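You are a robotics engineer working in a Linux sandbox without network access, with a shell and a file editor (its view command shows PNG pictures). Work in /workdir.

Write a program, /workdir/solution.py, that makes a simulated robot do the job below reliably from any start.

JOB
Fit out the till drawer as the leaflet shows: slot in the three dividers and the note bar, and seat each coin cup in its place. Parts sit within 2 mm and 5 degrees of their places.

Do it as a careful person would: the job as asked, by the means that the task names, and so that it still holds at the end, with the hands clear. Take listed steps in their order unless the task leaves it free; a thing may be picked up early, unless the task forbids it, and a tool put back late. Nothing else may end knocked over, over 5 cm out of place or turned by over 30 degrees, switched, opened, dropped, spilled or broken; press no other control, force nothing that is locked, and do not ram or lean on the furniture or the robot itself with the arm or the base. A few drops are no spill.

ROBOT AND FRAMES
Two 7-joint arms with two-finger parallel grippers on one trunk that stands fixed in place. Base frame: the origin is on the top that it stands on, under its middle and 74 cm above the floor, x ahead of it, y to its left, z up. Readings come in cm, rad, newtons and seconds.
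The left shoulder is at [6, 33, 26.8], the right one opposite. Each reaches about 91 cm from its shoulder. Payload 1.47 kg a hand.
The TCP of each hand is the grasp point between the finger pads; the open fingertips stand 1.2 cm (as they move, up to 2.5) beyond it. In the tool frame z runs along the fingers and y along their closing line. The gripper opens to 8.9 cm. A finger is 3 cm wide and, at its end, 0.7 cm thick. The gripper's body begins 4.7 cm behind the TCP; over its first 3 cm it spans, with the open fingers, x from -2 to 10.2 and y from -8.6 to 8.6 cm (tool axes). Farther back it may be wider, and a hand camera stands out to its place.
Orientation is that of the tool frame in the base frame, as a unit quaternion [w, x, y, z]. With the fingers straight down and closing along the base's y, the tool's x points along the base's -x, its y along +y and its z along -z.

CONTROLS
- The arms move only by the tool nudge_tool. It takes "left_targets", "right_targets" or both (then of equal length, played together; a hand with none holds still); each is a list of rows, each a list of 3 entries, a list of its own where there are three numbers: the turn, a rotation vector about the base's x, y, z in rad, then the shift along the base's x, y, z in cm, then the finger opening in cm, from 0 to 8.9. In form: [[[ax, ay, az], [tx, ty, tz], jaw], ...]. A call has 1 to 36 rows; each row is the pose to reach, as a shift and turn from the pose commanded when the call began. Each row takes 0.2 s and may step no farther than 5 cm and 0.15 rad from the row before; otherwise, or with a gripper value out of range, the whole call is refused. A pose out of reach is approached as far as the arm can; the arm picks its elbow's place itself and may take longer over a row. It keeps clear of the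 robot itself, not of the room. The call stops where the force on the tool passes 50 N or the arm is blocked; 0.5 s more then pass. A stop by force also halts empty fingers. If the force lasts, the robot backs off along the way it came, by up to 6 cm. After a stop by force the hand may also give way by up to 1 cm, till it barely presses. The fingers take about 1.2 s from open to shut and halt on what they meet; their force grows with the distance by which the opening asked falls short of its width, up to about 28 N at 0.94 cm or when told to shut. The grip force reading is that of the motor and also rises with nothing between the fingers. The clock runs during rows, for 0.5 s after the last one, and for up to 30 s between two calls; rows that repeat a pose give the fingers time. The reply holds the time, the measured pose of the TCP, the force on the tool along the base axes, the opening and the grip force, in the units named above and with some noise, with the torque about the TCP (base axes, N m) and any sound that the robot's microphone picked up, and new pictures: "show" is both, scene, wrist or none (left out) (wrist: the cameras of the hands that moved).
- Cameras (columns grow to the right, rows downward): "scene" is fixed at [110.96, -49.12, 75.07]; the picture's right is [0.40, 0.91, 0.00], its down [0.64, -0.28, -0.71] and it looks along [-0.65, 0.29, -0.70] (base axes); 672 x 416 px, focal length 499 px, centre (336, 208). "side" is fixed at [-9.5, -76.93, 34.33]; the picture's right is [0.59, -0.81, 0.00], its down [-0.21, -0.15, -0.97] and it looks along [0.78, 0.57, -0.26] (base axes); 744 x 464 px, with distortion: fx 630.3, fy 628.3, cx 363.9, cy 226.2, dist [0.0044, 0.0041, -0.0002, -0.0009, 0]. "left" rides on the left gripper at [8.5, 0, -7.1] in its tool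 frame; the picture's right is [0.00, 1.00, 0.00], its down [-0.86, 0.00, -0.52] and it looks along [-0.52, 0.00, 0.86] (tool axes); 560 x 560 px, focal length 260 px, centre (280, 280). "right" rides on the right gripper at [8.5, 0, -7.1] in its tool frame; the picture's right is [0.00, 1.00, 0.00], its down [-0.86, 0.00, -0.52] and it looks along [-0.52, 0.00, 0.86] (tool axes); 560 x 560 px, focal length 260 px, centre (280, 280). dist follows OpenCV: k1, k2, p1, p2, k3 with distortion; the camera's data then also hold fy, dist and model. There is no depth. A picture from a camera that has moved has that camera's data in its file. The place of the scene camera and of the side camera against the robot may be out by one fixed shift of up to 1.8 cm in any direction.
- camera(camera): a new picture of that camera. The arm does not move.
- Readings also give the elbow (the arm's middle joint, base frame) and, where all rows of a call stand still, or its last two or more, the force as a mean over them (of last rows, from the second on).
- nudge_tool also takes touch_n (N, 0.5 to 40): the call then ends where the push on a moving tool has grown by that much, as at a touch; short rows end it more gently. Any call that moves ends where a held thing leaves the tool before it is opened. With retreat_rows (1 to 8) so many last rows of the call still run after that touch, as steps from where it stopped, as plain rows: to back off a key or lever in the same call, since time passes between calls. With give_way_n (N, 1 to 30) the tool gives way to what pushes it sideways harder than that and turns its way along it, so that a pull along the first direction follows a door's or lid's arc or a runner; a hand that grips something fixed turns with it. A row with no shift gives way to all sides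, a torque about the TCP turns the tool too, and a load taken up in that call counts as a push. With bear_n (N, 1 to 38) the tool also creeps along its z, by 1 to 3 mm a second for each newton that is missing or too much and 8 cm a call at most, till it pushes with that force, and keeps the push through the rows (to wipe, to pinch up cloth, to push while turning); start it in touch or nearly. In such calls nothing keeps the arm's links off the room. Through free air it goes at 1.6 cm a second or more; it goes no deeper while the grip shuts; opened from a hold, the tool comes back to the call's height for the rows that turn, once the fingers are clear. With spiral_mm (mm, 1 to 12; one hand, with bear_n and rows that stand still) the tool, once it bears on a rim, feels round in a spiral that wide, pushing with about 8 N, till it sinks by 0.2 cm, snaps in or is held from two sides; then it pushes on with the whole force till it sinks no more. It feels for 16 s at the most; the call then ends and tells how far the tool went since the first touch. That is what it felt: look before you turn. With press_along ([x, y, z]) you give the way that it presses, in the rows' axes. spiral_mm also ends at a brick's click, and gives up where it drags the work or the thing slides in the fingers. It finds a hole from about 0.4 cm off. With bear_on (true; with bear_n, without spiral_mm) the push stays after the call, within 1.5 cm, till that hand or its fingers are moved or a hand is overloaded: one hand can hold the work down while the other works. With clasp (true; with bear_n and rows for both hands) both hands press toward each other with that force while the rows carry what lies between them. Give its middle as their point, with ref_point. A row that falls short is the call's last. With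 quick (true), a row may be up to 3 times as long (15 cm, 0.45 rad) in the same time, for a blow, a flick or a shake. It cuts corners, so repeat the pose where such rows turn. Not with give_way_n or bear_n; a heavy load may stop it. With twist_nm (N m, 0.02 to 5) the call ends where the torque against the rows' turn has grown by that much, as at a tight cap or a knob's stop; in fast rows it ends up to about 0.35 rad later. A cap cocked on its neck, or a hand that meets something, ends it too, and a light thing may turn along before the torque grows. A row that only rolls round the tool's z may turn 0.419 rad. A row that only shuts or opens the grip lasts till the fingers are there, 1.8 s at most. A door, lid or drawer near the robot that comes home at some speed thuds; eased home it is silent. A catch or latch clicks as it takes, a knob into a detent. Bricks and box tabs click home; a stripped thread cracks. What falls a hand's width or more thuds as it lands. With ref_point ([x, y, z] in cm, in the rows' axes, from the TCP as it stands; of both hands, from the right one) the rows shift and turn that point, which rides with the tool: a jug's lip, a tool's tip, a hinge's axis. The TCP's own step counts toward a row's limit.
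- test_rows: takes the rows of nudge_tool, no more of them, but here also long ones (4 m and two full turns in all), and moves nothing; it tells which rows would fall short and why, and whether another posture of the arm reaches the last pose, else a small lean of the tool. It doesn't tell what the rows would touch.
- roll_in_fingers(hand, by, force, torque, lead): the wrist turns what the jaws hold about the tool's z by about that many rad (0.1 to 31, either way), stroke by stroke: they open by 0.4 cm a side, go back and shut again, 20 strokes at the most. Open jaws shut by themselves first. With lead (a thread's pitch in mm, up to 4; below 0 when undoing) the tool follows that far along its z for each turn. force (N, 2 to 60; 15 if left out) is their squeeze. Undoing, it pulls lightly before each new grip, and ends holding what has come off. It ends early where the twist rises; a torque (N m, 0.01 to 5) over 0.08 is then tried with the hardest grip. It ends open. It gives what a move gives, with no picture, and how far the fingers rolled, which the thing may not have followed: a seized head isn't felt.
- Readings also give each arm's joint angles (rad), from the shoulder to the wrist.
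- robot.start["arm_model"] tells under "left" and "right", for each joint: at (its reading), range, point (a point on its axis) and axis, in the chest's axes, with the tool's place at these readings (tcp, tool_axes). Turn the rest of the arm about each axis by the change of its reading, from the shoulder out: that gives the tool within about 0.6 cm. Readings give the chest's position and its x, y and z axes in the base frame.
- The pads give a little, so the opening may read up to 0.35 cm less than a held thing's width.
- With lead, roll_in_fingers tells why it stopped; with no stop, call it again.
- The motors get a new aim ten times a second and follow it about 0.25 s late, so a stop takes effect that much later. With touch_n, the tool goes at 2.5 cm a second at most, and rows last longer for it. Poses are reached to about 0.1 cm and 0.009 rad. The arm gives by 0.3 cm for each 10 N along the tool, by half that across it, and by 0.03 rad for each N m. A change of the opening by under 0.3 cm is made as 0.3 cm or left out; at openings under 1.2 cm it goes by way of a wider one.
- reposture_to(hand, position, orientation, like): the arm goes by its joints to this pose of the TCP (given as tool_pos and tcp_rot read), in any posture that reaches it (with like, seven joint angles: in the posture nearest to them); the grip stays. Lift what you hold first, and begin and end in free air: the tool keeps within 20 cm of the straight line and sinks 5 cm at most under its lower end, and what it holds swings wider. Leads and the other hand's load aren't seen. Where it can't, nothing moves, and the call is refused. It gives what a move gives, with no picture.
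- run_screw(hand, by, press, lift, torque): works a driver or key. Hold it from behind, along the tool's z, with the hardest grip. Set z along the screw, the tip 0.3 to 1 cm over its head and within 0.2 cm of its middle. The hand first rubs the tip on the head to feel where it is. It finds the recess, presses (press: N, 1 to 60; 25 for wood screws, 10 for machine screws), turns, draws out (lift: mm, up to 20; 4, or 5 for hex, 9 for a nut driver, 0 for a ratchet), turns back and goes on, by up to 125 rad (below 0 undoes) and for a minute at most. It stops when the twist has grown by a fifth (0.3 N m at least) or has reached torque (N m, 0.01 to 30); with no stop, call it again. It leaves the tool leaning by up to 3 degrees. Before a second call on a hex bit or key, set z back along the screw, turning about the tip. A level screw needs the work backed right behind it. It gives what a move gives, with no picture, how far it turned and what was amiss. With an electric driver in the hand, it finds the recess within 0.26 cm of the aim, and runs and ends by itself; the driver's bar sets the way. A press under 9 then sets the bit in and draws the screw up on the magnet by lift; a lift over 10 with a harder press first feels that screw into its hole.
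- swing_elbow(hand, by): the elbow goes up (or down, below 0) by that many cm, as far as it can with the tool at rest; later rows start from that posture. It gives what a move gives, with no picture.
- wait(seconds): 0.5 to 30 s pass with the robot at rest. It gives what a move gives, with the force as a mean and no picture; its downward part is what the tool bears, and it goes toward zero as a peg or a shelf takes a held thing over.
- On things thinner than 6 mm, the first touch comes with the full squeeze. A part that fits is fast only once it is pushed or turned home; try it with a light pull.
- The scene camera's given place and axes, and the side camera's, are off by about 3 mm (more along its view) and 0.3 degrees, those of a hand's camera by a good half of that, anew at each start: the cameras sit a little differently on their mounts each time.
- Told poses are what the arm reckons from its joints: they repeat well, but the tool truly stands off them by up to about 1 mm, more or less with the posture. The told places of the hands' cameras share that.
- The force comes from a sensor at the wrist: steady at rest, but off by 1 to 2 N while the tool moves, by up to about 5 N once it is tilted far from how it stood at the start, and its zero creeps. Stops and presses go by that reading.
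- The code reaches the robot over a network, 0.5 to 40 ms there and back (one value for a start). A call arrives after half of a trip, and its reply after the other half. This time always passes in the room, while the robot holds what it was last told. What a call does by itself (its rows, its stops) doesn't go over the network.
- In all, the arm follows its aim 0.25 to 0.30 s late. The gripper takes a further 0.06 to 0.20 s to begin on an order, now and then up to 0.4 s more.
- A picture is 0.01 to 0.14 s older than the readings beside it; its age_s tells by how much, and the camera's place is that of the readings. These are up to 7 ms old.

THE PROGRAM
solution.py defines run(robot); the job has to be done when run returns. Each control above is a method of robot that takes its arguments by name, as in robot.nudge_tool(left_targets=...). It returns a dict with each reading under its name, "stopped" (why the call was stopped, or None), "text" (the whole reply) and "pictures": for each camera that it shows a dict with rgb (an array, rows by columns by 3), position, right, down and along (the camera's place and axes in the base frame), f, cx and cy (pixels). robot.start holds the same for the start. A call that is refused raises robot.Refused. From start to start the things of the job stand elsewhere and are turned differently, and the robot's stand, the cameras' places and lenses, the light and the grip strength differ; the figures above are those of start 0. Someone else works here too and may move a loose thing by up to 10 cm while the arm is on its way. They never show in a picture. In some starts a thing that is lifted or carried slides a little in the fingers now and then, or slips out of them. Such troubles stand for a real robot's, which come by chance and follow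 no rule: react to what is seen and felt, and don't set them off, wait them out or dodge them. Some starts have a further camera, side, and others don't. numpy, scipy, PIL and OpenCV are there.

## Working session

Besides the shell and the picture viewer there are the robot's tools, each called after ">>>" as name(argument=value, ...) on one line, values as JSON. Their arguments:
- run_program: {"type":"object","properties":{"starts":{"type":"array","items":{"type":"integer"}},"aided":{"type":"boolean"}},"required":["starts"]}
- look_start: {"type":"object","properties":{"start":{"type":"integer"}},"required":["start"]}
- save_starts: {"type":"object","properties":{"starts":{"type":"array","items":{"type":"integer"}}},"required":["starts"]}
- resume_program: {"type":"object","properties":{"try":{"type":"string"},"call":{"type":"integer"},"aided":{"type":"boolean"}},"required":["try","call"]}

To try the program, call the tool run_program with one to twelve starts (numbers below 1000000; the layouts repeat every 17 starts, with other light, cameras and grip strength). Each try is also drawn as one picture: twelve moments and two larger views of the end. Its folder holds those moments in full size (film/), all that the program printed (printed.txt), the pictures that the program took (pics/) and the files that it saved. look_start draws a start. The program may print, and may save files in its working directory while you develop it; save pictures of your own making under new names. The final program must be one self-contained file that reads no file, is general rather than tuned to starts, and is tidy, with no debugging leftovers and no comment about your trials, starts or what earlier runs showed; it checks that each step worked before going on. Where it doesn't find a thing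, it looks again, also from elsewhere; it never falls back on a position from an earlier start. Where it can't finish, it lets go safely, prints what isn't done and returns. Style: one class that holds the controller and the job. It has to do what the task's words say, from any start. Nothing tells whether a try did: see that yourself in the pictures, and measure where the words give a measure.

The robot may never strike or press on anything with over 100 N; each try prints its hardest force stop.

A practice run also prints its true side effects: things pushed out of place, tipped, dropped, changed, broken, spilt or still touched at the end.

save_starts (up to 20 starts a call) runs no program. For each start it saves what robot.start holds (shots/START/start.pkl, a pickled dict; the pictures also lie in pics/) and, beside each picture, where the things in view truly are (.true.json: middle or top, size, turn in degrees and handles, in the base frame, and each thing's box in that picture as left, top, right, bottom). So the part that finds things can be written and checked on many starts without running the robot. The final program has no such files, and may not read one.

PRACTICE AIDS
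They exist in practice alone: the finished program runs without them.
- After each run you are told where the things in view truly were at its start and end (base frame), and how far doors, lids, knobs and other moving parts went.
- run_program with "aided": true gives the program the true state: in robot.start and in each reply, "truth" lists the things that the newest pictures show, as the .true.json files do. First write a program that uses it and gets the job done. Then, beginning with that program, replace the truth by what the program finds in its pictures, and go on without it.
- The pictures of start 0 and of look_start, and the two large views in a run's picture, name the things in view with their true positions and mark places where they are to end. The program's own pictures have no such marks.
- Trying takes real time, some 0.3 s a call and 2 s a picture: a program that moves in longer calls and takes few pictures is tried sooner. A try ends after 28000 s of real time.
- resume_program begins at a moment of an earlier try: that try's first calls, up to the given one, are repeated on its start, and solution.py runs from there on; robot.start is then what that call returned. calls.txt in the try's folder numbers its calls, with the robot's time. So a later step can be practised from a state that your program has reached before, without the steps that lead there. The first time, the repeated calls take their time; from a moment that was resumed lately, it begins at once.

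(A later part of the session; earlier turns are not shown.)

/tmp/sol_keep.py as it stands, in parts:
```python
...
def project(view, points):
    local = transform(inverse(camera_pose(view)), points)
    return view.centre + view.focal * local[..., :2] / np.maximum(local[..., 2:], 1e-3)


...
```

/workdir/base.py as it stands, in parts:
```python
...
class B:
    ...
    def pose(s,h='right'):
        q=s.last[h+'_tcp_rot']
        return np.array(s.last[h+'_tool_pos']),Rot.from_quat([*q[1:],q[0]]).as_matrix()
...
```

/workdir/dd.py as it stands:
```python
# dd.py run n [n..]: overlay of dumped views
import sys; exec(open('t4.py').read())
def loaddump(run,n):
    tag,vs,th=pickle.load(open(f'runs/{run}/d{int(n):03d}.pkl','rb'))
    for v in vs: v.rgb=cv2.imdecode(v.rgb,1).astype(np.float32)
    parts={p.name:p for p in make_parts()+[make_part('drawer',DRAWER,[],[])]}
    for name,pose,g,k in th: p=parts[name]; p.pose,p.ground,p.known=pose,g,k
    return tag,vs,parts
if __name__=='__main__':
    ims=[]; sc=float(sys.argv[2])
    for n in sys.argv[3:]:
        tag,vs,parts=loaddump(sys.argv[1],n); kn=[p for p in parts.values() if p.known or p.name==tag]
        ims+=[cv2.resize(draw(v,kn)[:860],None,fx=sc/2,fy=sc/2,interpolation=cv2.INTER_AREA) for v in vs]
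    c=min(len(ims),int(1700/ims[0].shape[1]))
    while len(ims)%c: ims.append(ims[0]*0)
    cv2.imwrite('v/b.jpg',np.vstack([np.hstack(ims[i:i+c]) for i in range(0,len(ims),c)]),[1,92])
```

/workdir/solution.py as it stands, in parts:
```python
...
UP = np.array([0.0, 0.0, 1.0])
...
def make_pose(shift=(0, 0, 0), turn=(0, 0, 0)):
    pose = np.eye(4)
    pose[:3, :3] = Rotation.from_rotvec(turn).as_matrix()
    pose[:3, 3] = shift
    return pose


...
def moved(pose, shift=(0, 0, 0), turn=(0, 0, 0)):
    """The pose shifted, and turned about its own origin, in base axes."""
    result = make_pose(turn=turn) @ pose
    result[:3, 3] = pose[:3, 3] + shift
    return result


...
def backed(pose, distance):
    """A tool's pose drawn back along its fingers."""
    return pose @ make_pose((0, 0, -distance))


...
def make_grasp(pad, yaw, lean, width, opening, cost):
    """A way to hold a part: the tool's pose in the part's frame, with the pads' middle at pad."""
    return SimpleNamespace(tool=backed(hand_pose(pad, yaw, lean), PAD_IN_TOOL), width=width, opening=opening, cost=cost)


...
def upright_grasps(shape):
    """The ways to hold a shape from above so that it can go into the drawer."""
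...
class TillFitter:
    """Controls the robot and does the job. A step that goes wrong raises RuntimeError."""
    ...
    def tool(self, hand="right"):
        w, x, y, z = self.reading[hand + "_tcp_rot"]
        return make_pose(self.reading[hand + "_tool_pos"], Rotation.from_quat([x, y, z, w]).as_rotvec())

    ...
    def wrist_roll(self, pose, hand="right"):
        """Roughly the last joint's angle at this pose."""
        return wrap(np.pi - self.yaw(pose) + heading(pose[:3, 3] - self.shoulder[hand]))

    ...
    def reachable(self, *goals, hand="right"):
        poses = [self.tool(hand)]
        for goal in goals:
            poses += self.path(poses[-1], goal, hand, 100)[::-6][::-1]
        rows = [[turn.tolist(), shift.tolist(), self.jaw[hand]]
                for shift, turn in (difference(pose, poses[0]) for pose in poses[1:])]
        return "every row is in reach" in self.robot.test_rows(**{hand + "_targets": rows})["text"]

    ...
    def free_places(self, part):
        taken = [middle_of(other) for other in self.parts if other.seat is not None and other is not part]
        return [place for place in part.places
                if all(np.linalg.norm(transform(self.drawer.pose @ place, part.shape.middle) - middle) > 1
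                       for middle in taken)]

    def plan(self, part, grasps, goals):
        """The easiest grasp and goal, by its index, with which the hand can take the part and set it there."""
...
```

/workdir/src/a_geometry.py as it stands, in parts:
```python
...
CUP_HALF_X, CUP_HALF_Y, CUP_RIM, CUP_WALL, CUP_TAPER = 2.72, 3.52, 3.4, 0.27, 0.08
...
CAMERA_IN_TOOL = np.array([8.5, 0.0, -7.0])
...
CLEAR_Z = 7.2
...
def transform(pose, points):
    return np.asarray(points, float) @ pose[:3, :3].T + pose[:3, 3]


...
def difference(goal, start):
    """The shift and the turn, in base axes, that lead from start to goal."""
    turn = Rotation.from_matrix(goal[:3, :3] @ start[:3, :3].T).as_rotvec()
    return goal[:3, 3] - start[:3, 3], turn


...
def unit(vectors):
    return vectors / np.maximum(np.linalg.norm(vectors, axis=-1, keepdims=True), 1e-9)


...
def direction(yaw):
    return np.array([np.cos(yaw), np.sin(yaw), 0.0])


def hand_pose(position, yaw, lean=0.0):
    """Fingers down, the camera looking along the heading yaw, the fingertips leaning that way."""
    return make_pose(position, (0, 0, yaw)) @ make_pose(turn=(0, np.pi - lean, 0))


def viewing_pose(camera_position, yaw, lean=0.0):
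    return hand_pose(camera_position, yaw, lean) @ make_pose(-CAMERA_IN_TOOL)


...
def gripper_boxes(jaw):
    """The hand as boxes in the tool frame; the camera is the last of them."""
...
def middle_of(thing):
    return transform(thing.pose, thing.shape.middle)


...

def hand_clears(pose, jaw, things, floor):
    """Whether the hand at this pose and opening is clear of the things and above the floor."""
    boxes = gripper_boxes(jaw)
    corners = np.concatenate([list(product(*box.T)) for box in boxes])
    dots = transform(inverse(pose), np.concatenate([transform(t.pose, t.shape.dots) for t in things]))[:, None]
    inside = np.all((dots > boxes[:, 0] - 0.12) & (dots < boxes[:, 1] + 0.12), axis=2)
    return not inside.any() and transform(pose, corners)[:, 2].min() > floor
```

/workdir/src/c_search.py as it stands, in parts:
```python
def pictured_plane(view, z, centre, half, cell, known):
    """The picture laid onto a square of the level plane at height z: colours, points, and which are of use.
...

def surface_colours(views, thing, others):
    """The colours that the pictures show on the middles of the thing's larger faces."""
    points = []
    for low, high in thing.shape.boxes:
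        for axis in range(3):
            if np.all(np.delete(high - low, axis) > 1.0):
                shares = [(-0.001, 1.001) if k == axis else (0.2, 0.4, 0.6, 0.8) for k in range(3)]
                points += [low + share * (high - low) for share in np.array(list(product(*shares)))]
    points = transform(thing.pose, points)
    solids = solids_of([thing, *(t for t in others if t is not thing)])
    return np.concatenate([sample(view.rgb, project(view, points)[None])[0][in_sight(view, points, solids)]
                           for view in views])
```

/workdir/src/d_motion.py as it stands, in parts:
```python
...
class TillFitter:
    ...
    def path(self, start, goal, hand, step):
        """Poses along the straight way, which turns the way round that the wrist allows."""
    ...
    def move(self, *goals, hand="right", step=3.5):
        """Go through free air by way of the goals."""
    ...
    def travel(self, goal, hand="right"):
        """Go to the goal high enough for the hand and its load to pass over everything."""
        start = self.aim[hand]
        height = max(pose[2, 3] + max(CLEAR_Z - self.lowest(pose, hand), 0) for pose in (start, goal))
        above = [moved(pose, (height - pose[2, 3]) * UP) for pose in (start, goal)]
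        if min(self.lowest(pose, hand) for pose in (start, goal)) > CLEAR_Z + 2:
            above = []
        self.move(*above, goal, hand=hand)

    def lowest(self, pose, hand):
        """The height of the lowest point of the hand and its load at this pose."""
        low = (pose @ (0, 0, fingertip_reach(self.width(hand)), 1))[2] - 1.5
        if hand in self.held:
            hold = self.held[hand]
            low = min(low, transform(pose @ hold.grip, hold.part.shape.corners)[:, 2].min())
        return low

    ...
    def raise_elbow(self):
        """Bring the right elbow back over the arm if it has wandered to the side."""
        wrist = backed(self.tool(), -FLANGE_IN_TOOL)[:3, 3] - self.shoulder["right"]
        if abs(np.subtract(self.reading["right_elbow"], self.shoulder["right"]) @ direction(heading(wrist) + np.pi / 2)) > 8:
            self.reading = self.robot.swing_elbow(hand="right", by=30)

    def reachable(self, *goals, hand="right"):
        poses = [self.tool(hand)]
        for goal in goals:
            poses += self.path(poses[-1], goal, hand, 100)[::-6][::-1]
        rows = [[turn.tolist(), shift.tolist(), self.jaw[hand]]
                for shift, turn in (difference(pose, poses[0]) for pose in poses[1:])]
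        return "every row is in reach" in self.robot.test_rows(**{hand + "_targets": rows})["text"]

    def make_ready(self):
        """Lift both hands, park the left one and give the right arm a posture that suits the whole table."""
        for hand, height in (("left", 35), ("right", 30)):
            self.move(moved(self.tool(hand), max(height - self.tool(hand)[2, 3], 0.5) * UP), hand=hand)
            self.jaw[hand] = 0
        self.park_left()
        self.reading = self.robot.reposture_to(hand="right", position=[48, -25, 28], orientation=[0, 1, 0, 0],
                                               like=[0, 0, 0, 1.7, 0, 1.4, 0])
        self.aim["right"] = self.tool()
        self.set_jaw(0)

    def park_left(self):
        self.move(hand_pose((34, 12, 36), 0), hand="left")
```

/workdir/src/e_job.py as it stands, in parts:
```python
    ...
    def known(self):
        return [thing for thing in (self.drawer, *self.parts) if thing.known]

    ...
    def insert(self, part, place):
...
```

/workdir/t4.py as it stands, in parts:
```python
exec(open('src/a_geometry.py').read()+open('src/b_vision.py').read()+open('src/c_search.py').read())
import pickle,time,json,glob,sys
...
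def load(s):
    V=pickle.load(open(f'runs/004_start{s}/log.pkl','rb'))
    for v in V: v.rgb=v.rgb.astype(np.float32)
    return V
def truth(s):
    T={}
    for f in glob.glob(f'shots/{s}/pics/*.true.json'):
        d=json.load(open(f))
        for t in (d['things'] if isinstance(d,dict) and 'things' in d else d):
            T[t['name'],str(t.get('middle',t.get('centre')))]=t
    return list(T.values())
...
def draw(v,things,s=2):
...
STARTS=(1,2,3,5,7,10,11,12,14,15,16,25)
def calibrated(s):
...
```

```bash
cd /workdir; grep -n " 11[34]\.[0-9] s" runs/012_start0/calls.txt | head -4; python - <<'EOF'
exec(open('t4.py').read())
import os
for s in sorted(map(int,os.listdir('shots'))):
    if s>16 and s!=25: continue
    T=truth(s)
    L=[t for t in T if 'leaflet' in t['name']]; D=[t for t in T if t['name']=='till drawer']; B=[t for t in T if 'board' in t['name']]
    f=lambda t:f"{t['centre'][:2]} {t['yaw']}"
    print(s, f(L[0]), '|', f(D[0]), '|', [f(b)+str(b['size'][:2]) for b in B])
EOF
cat src/[a-e]_*.py > solution.py; cat >> solution.py <<'EOF'

def run(robot):
    np.set_printoptions(precision=2, suppress=True, linewidth=200)
    robot.start.setdefault('arm_model', {h:{'point':[[6,y,0]]} for h,y in (('left',33),('right',-33))})
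    f = TillFitter(robot)
    print(robot.start['right_joint angles'], robot.start['right_tool_pos'], f.yaw(f.tool()), f.wrist_roll(f.tool()))
    old = robot.test_rows
    class R:
        def test_rows(self, **k):
            r = old(**k); print(len(k['right_targets']), r['text']); return r
    f.robot = R()
    P = make_pose((31.3,-21.3,0.6), np.radians(-84)*UP); G = make_pose((58.8,-18,0.6), np.radians(89)*UP)
    for yaw in (0,np.pi):
        g = make_grasp((0,0,3),yaw,0,.6,2.4,0); take, put = P@g.tool, G@g.tool
        print(f.wrist_roll(take), f.wrist_roll(put))
        f.reachable(backed(take, 7), take, moved(take, 7 * UP), moved(put, 7 * UP), put)
EOF
```

```text
70:70 114.0 s nudge_tool
71:71 114.0 s test_rows
72:72 114.1 s test_rows
73:73 114.1 s test_rows
0 [55.3, 13.0] -3.0 | [54.9, -18.0] -1.0 | ['[29.2, -21.5] 6.0[18.5, 26.5]']
1 [59.0, 14.1] -10.0 | [54.5, -15.0] 0.0 | ['[29.2, -22.8] 8.0[18.5, 26.5]']
2 [57.1, 13.7] 3.0 | [55.0, -15.0] -4.0 | ['[29.7, -23.1] 4.0[18.5, 26.5]']
3 [49.4, 16.5] 9.0 | [54.8, -15.0] 0.0 | ['[27.0, -19.1] 17.0[18.5, 26.5]']
4 [54.5, 14.7] 9.0 | [52.8, -18.8] 12.0 | ['[25.5, -19.3] 8.0[18.5, 26.5]']
5 [49.3, 14.5] -2.0 | [55.8, -15.8] 1.0 | ['[29.6, -20.5] -3.0[18.5, 26.5]']
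6 [61.4, 13.2] -1.0 | [55.9, -16.1] 6.0 | ['[29.6, -23.6] -3.0[18.5, 26.5]']
7 [52.8, 16.2] 6.0 | [54.9, -17.9] -1.0 | ['[27.9, -21.1] 17.0[18.5, 26.5]']
9 [44.1, 15.8] 9.0 | [54.5, -15.7] 0.0 | ['[29.9, -21.1] -6.0[18.5, 26.5]']
10 [43.5, 17.4] 7.0 | [55.9, -15.5] -3.0 | ['[77.2, -22.1] 5.0[11.0, 26.5]', '[29.4, -21.3] -8.0[18.5, 26.5]']
11 [45.2, 14.3] 4.0 | [52.9, -17.4] 1.0 | ['[28.6, -21.8] 3.0[18.5, 26.5]', '[76.4, -20.0] 3.0[11.0, 26.5]']
12 [51.5, 13.8] -7.0 | [54.8, -14.5] -177.0 | ['[77.6, -22.7] 0.0[11.0, 26.5]', '[28.5, -22.7] -5.0[18.5, 26.5]']
13 [45.0, 12.8] -3.0 | [53.6, -18.5] -6.0 | ['[28.7, -22.0] -2.0[18.5, 26.5]']
14 [58.9, 16.4] -9.0 | [54.5, -15.0] 0.0 | ['[29.4, -22.3] 6.0[18.5, 26.5]']
15 [53.4, 14.6] -13.0 | [53.1, -18.9] -91.0 | ['[77.4, -22.8] 3.0[11.0, 26.5]', '[28.0, -24.6] 2.0[18.5, 26.5]']
16 [44.0, 16.3] 6.0 | [53.9, -23.3] -174.0 | ['[28.6, -21.8] 1.0[18.5, 26.5]', '[76.1, -22.3] 3.0[11.0, 26.5]']
```

>>> resume_program(try="012_start0", call=70)

```text
start 0: the program ran to its end; ended at 114 s after 2 calls; force stops 0; side effects: none; picture: runs/013_start0/film.png
truly, at the start (base frame, cm): till drawer middle [54.9, -18.0, 2.8], turned -1.0 degrees; walnut coin divider middle [27.0, -21.8, 2.9], turned 96.0 degrees; birch note divider middle [22.7, -22.2, 2.9], turned 96.0 degrees; birch note divider middle [31.3, -21.3, 2.9], turned -84.0 degrees; walnut note bar middle [35.7, -20.8, 3.5], turned 96.0 degrees; red coin cup middle [82.4, -12.1, 3.6], turned -40.0 degrees; yellow coin cup middle [75.1, -31.6, 3.6], turned 71.0 degrees; blue coin cup middle [77.8, -21.0, 3.6], turned 1.0 degrees; till drawer leaflet middle [55.3, 13.0, 13.3], turned -3.0 degrees; divider parts board middle [29.2, -21.5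, 1.3], turned 6.0 degrees
truly, at the end (base frame, cm): till drawer middle [54.9, -17.9, 2.8], turned -1.0 degrees; walnut coin divider middle [54.9, -22.1, 2.9], turned 179.0 degrees; birch note divider middle [51.0, -16.8, 2.9], turned 89.0 degrees; birch note divider middle [31.3, -21.3, 2.9], turned -84.0 degrees; walnut note bar middle [35.6, -20.8, 3.5], turned 96.0 degrees; red coin cup middle [82.4, -12.1, 3.6], turned -40.0 degrees; yellow coin cup middle [75.1, -31.6, 3.6], turned 71.0 degrees; blue coin cup middle [77.8, -21.0, 3.6], turned 1.0 degrees; divider parts board middle [29.2, -21.5, 1.3], turned 6.0 degrees; coin cup board middle [77.8, -21.0, 0.6], turned 1.0 degrees; till drawer leaflet middle [55.3, 13.0, 13.3], turned -3.0 degrees
[0.705, 0.33, -0.267, 2.058, -0.225, 0.909, 2.182] [51.07, -16.59, 8.74] 1.5550711326217088 1.9355062873076996
-1.2426822839159026 1.8648725192927387
13 right hand would fall short: row 5, 6, 7, 8 (row 5: the arm would meet the robot's body; short by 0.9 cm and 1.187 rad; another posture of the arm reaches the last pose)
1.8989103696738905 -1.2767201342970544
8 every row is in reach
```

```bash
cd /workdir; cat src/[a-e]_*.py > solution.py; python - <<'EOF' >> solution.py
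import pickle
tag,vs,th=pickle.load(open('runs/012_start0/d010.pkl','rb'))
print("TH =", [(n,p.tolist(),g,k) for n,p,g,k in th])
EOF
cat >> solution.py <<'EOF'

def run(robot):
    np.set_printoptions(precision=2, suppress=True, linewidth=200)
    robot.start.setdefault('arm_model', {h:{'point':[[6,y,0]]} for h,y in (('left',33),('right',-33))})
    f = TillFitter(robot)
    for t,(n,p,g,k) in zip((f.drawer,*f.parts),TH): t.pose,t.ground,t.known=np.array(p),g,k
    f.parts[0].seat=f.parts[0].places[1]; f.parts[1].seat=f.parts[1].places[0]
    f.jaw['right']=1.8
    old = robot.test_rows
    class R:
        n=0
        def test_rows(self, **k):
            r = old(**k); print(len(k['right_targets']), r['text']); self.n+=1
            if self.n==1: print(np.array([[*a,*b] for a,b,_ in k['right_targets']]))
            if self.n>4: raise SystemExit
            return r
    f.robot = R()
    part=f.parts[2]
    try: print(f.plan(part, upright_grasps(part.shape), [f.drawer.pose@p for p in f.free_places(part)]))
    except SystemExit: pass
EOF
```

```text
(no output)
```

>>> resume_program(try="012_start0", call=70)

```text
start 0: the program ran to its end; ended at 114 s after 5 calls; force stops 0; side effects: none; picture: runs/014_start0/film.png
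truly, at the start (base frame, cm): till drawer middle [54.9, -18.0, 2.8], turned -1.0 degrees; walnut coin divider middle [27.0, -21.8, 2.9], turned 96.0 degrees; birch note divider middle [22.7, -22.2, 2.9], turned 96.0 degrees; birch note divider middle [31.3, -21.3, 2.9], turned -84.0 degrees; walnut note bar middle [35.7, -20.8, 3.5], turned 96.0 degrees; red coin cup middle [82.4, -12.1, 3.6], turned -40.0 degrees; yellow coin cup middle [75.1, -31.6, 3.6], turned 71.0 degrees; blue coin cup middle [77.8, -21.0, 3.6], turned 1.0 degrees; till drawer leaflet middle [55.3, 13.0, 13.3], turned -3.0 degrees; divider parts board middle [29.2, -21.5, 1.3], turned 6.0 degrees
truly, at the end (base frame, cm): till drawer middle [54.9, -17.9, 2.8], turned -1.0 degrees; walnut coin divider middle [54.9, -22.1, 2.9], turned 179.0 degrees; birch note divider middle [51.0, -16.8, 2.9], turned 89.0 degrees; birch note divider middle [31.3, -21.3, 2.9], turned -84.0 degrees; walnut note bar middle [35.6, -20.8, 3.5], turned 96.0 degrees; red coin cup middle [82.4, -12.1, 3.6], turned -40.0 degrees; yellow coin cup middle [75.1, -31.6, 3.6], turned 71.0 degrees; blue coin cup middle [77.8, -21.0, 3.6], turned 1.0 degrees; divider parts board middle [29.2, -21.5, 1.3], turned 6.0 degrees; coin cup board middle [77.8, -21.0, 0.6], turned 1.0 degrees; till drawer leaflet middle [55.3, 13.0, 13.3], turned -3.0 degrees
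8 right hand would fall short: row 7, 8 (row 7: joint 7 at its end (1 is at the shoulder); short by 1.6 cm and 1.239 rad; another posture of the arm reaches the last pose)
[[  0.29   0.01   0.12 -19.74  -4.76   2.97]
 [  0.29   0.01   0.12 -19.73  -4.76  -4.03]
 [  0.29   0.01   0.12 -19.73  -4.76   2.97]
 [  0.28   0.12   0.87 -12.84  -3.67   2.98]
 [  0.23   0.24   1.62  -5.96  -2.58   2.98]
 [  0.14   0.35   2.37   0.93  -1.49   2.98]
 [ -0.01  -0.46  -3.11   7.81  -0.4    2.99]
 [ -0.01  -0.46  -3.11   7.81  -0.4   -4.01]]
13 right hand would fall short: row 5, 6, 7, 8 (row 5: the arm would meet the robot's body; short by 0.9 cm and 1.169 rad; another posture of the arm reaches the last pose)
8 right hand would fall short: row 7, 8 (row 7: joint 7 at its end (1 is at the shoulder); short by 1.5 cm and 1.222 rad; another posture of the arm reaches the last pose)
13 right hand would fall short: row 5, 6, 7, 8 (row 5: the arm would meet the robot's body; short by 1.0 cm and 1.204 rad; another posture of the arm reaches the last pose)
13 right hand would fall short: row 5, 6, 7, 8 (row 5: the arm would meet the robot's body; short by 0.9 cm and 1.152 rad; another posture of the arm reaches the last pose)
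```

```bash
cd /workdir; python - <<'EOF'
exec(open('dd.py').read().split("if __name__")[0])
ims=[]
for n in (23,24,26,27,18,21):
    tag,vs,parts=loaddump('012_start0',n); kn=[p for p in parts.values() if p.known]
    im=draw(vs[0],kn,3); c=(project(vs[0],middle_of(parts[tag]))*3).astype(int)
    ims.append(im[max(c[1]-280,0):,max(c[0]-280,0):][:560,:560])
cv2.imwrite('v/b.jpg',np.vstack([np.hstack(ims[:3]),np.hstack(ims[3:])]),[1,92])
EOF
```

```text
(no output)
```

View /workdir/v/b.jpg

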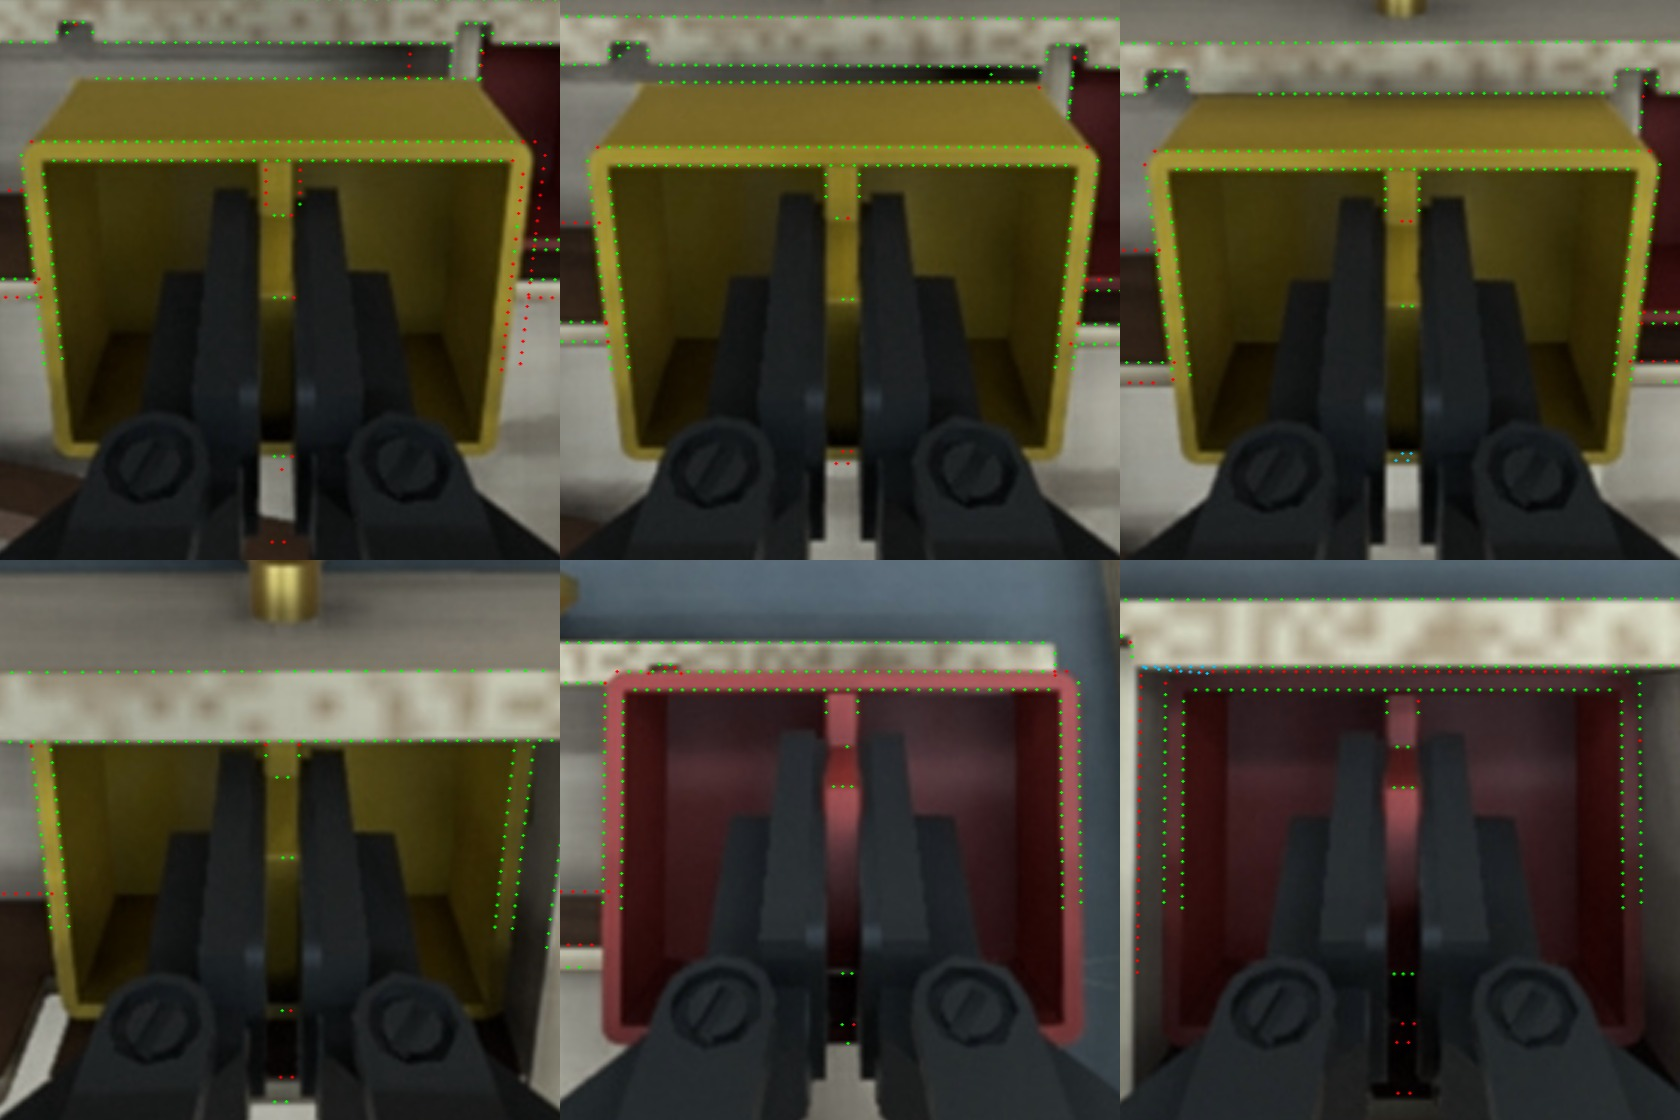

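```bash
cd /workdir; python - <<'EOF'
p='src/a_geometry.py'; s=open(p).read()
s=s.replace('''def hand_clears(pose''','''def outside_grasps(shape):
    """The ways to hold an upright cup by its long walls, which leaves no room to seat it."""
    return [make_grasp((0, 0, z), yaw, lean, 2 * CUP_HALF_X - 0.05, opening, 4 * abs(lean) + z - opening)
            for z, yaw, lean, opening in product((1.9, 2.3), (np.pi / 2, -np.pi / 2), np.arange(-8, 9) / 10, (6.5, 7.3))]


def hand_corners(pose, jaw):
    return transform(pose, np.concatenate([list(product(*box.T)) for box in gripper_boxes(jaw)]))


def hands_apart(pose, other):
    """The least distance between the middle lines of two hands and their cameras."""
    points = [(0, 0, z) for z in range(-35, 1, 5)] + [CAMERA_IN_TOOL]
    return cKDTree(transform(pose, points)).query(transform(other, points))[0].min()


def hand_clears(pose''')
s=s.replace('''    boxes = gripper_boxes(jaw)
    corners = np.concatenate([list(product(*box.T)) for box in boxes])
    dots =''','''    boxes = gripper_boxes(jaw)
    dots =''')
s=s.replace("transform(pose, corners)[:, 2].min() > floor","hand_corners(pose, jaw)[:, 2].min() > floor")
open(p,'w').write(s)

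p='src/d_motion.py'; s=open(p).read()
a=s.index("    def reachable"); b=s.index("    def make_ready")
s=s[:a]+'''    def overhang(self, pose):
        """How far the hand reaches past the work into the room that the leaning leaflet may take up."""
        edge = max(transform(thing.pose, thing.shape.corners)[:, 1].max() for thing in self.known())
        return max(0, (hand_corners(pose, 2) @ (0, 1, -0.4)).max() - edge - 2)

    def reachable(self, *goals, hand="right"):
        poses = [self.aim[hand]]
        for goal in goals:
            poses += self.path(poses[-1], goal, hand, 100)[::-6][::-1]
        rows, last = [], np.zeros(3)
        for shift, turn in (difference(pose, poses[0]) for pose in poses[1:]):
            last = min(turn, turn - 2 * np.pi * unit(turn), key=lambda way: np.linalg.norm(way - last))
            rows.append([last.tolist(), shift.tolist(), self.jaw[hand]])
        return "every row is in reach" in self.robot.test_rows(**{hand + "_targets": rows})["text"]

'''+s[b:]
s=s.replace('''        if min(self.lowest(pose, hand) for pose in (start, goal)) > CLEAR_Z + 2:
            above = []
        self.move(*above, goal, hand=hand)
''','''        if min(self.lowest(pose, hand) for pose in (start, goal)) > CLEAR_Z + 2:
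            above = [start, goal]
        if hand in self.held:
            above.insert(1, moved(above[0], 0.25 * difference(*above[::-1])[0]))
        self.move(*above, goal, hand=hand)
        if hand == "right":
            self.raise_elbow()
''')
s+='''    def bring_left(self):
        """Bring the left camera to where it sees the drawer and keeps well off the right hand."""
        def cost(option):
            pose, bearing, distance = option
            return abs(bearing - 2.35) + 0.06 * distance + self.overhang(pose) + max(0, 13 - hands_apart(pose, self.tool()))

        middle = self.drawer.pose[:3, 3] + 30 * UP
        options = [(viewing_pose(middle + distance * direction(bearing), bearing - np.pi + 0.45, 0.25), bearing, distance)
                   for bearing, distance in product((2.1, 2.35, 2.6, 2.85), (26, 30, 34))]
        self.move(min(options, key=cost)[0], hand="left")

'''
s=s.replace('''        self.move(hand_pose((34, 12, 36), 0), hand="left")


''','''        self.move(hand_pose((34, 12, 36), 0), hand="left")

''')
open(p,'w').write(s)

p='src/c_search.py'; s=open(p).read()
s=s[:s.index("def surface_colours")]+'''def plain_spots(view, centre, things, radius=7.5, cell=0.5):
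    """Spots of the table near the centre that show nothing within the radius, the plainest first."""
    image, points, useful = pictured_plane(view, 0, centre, 22, cell, [])
    image = cv2.GaussianBlur(100 * np.log(image.clip(0) + 25), (0, 0), 0.8)
    rough = np.linalg.norm(np.gradient(image, axis=(0, 1)), axis=(0, 3))
    dots = np.concatenate([transform(thing.pose, thing.shape.dots) for thing in things])
    rough[~useful | (cKDTree(dots[:, :2]).query(points[..., :2])[0] < 1)] = np.inf
    disc = cv2.getStructuringElement(cv2.MORPH_ELLIPSE, (2 * int(radius / cell) + 1,) * 2)
    rough = cv2.dilate(rough, disc, borderValue=np.inf)[::4, ::4].ravel()
    return [(rough[i], points[::4, ::4].reshape(-1, 3)[i]) for i in np.argsort(rough) if np.isfinite(rough[i])]


'''
open(p,'w').write(s)
EOF
sed -n '/def park_left/,$p' src/d_motion.py
cat > t7.py <<'EOF'
# offline: plain spots in the survey views
exec(open('t4.py').read())
ims=[]
for s in STARTS:
    V,d,col=calibrated(s)
    v=V[4]
    sp=[x for x in plain_spots(v,(30,-10),[d]) if -34<x[1][1]<2 and x[1][0]>22]
    print(s,[(round(r,1),p[:2].tolist()) for r,p in sp[:3]], len(sp), round(sp[-1][0],1) if sp else None)
    im=v.rgb[:,:,::-1].clip(0,255).astype(np.uint8).copy()
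    for r,p in sp[:8]: cv2.circle(im,np.int32(project(v,p)).tolist(),4,(0,0,255),-1)
    ims.append(cv2.resize(im,None,fx=.7,fy=.7))
cv2.imwrite('v/b.jpg',np.vstack([np.hstack(ims[i:i+4]) for i in (0,4,8)]))
EOF
python t7.py
```

```text
    def park_left(self):
        self.move(hand_pose((34, 12, 36), 0), hand="left")

    def bring_left(self):
        """Bring the left camera to where it sees the drawer and keeps well off the right hand."""
        def cost(option):
            pose, bearing, distance = option
            return abs(bearing - 2.35) + 0.06 * distance + self.overhang(pose) + max(0, 13 - hands_apart(pose, self.tool()))

        middle = self.drawer.pose[:3, 3] + 30 * UP
        options = [(viewing_pose(middle + distance * direction(bearing), bearing - np.pi + 0.45, 0.25), bearing, distance)
                   for bearing, distance in product((2.1, 2.35, 2.6, 2.85), (26, 30, 34))]
        self.move(min(options, key=cost)[0], hand="left")

1 [(np.float32(5.3), [24.0, 0.0]), (np.float32(5.6), [26.0, 0.0]), (np.float32(32.1), [28.0, -2.0])] 49 75.4
2 [(np.float32(5.4), [24.0, 0.0]), (np.float32(26.9), [26.0, -2.0]), (np.float32(26.9), [24.0, -2.0])] 53 76.8
3 [(np.float32(35.4), [32.0, -4.0]), (np.float32(35.4), [32.0, -6.0]), (np.float32(36.4), [30.0, -4.0])] 55 81.8
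5 [(np.float32(49.9), [34.0, -24.0]), (np.float32(50.3), [34.0, -22.0]), (np.float32(51.7), [34.0, -14.0])] 58 75.5
7 [(np.float32(30.3), [24.0, 0.0]), (np.float32(34.1), [24.0, -2.0]), (np.float32(34.7), [26.0, -2.0])] 58 79.7
10 [(np.float32(47.9), [24.0, 0.0]), (np.float32(48.8), [34.0, -24.0]), (np.float32(51.0), [34.0, -18.0])] 57 75.9
11 [(np.float32(46.7), [32.0, -18.0]), (np.float32(46.7), [32.0, -22.0]), (np.float32(46.7), [32.0, -16.0])] 46 73.0
12 [(np.float32(7.7), [24.0, 0.0]), (np.float32(36.3), [32.0, -4.0]), (np.float32(43.1), [34.0, -24.0])] 52 73.3
14 [(np.float32(5.8), [24.0, 0.0]), (np.float32(29.2), [28.0, -2.0]), (np.float32(36.1), [32.0, -4.0])] 43 72.5
15 [(np.float32(4.9), [24.0, 0.0]), (np.float32(4.9), [26.0, 0.0]), (np.float32(4.9), [26.0, -2.0])] 50 75.6
16 [(np.float32(33.9), [32.0, -4.0]), (np.float32(33.9), [34.0, -6.0]), (np.float32(34.6), [36.0, -6.0])] 51 75.7
25 [(np.float32(14.5), [24.0, 0.0]), (np.float32(19.7), [26.0, 0.0]), (np.float32(25.8), [26.0, -2.0])] 27 65.9
```

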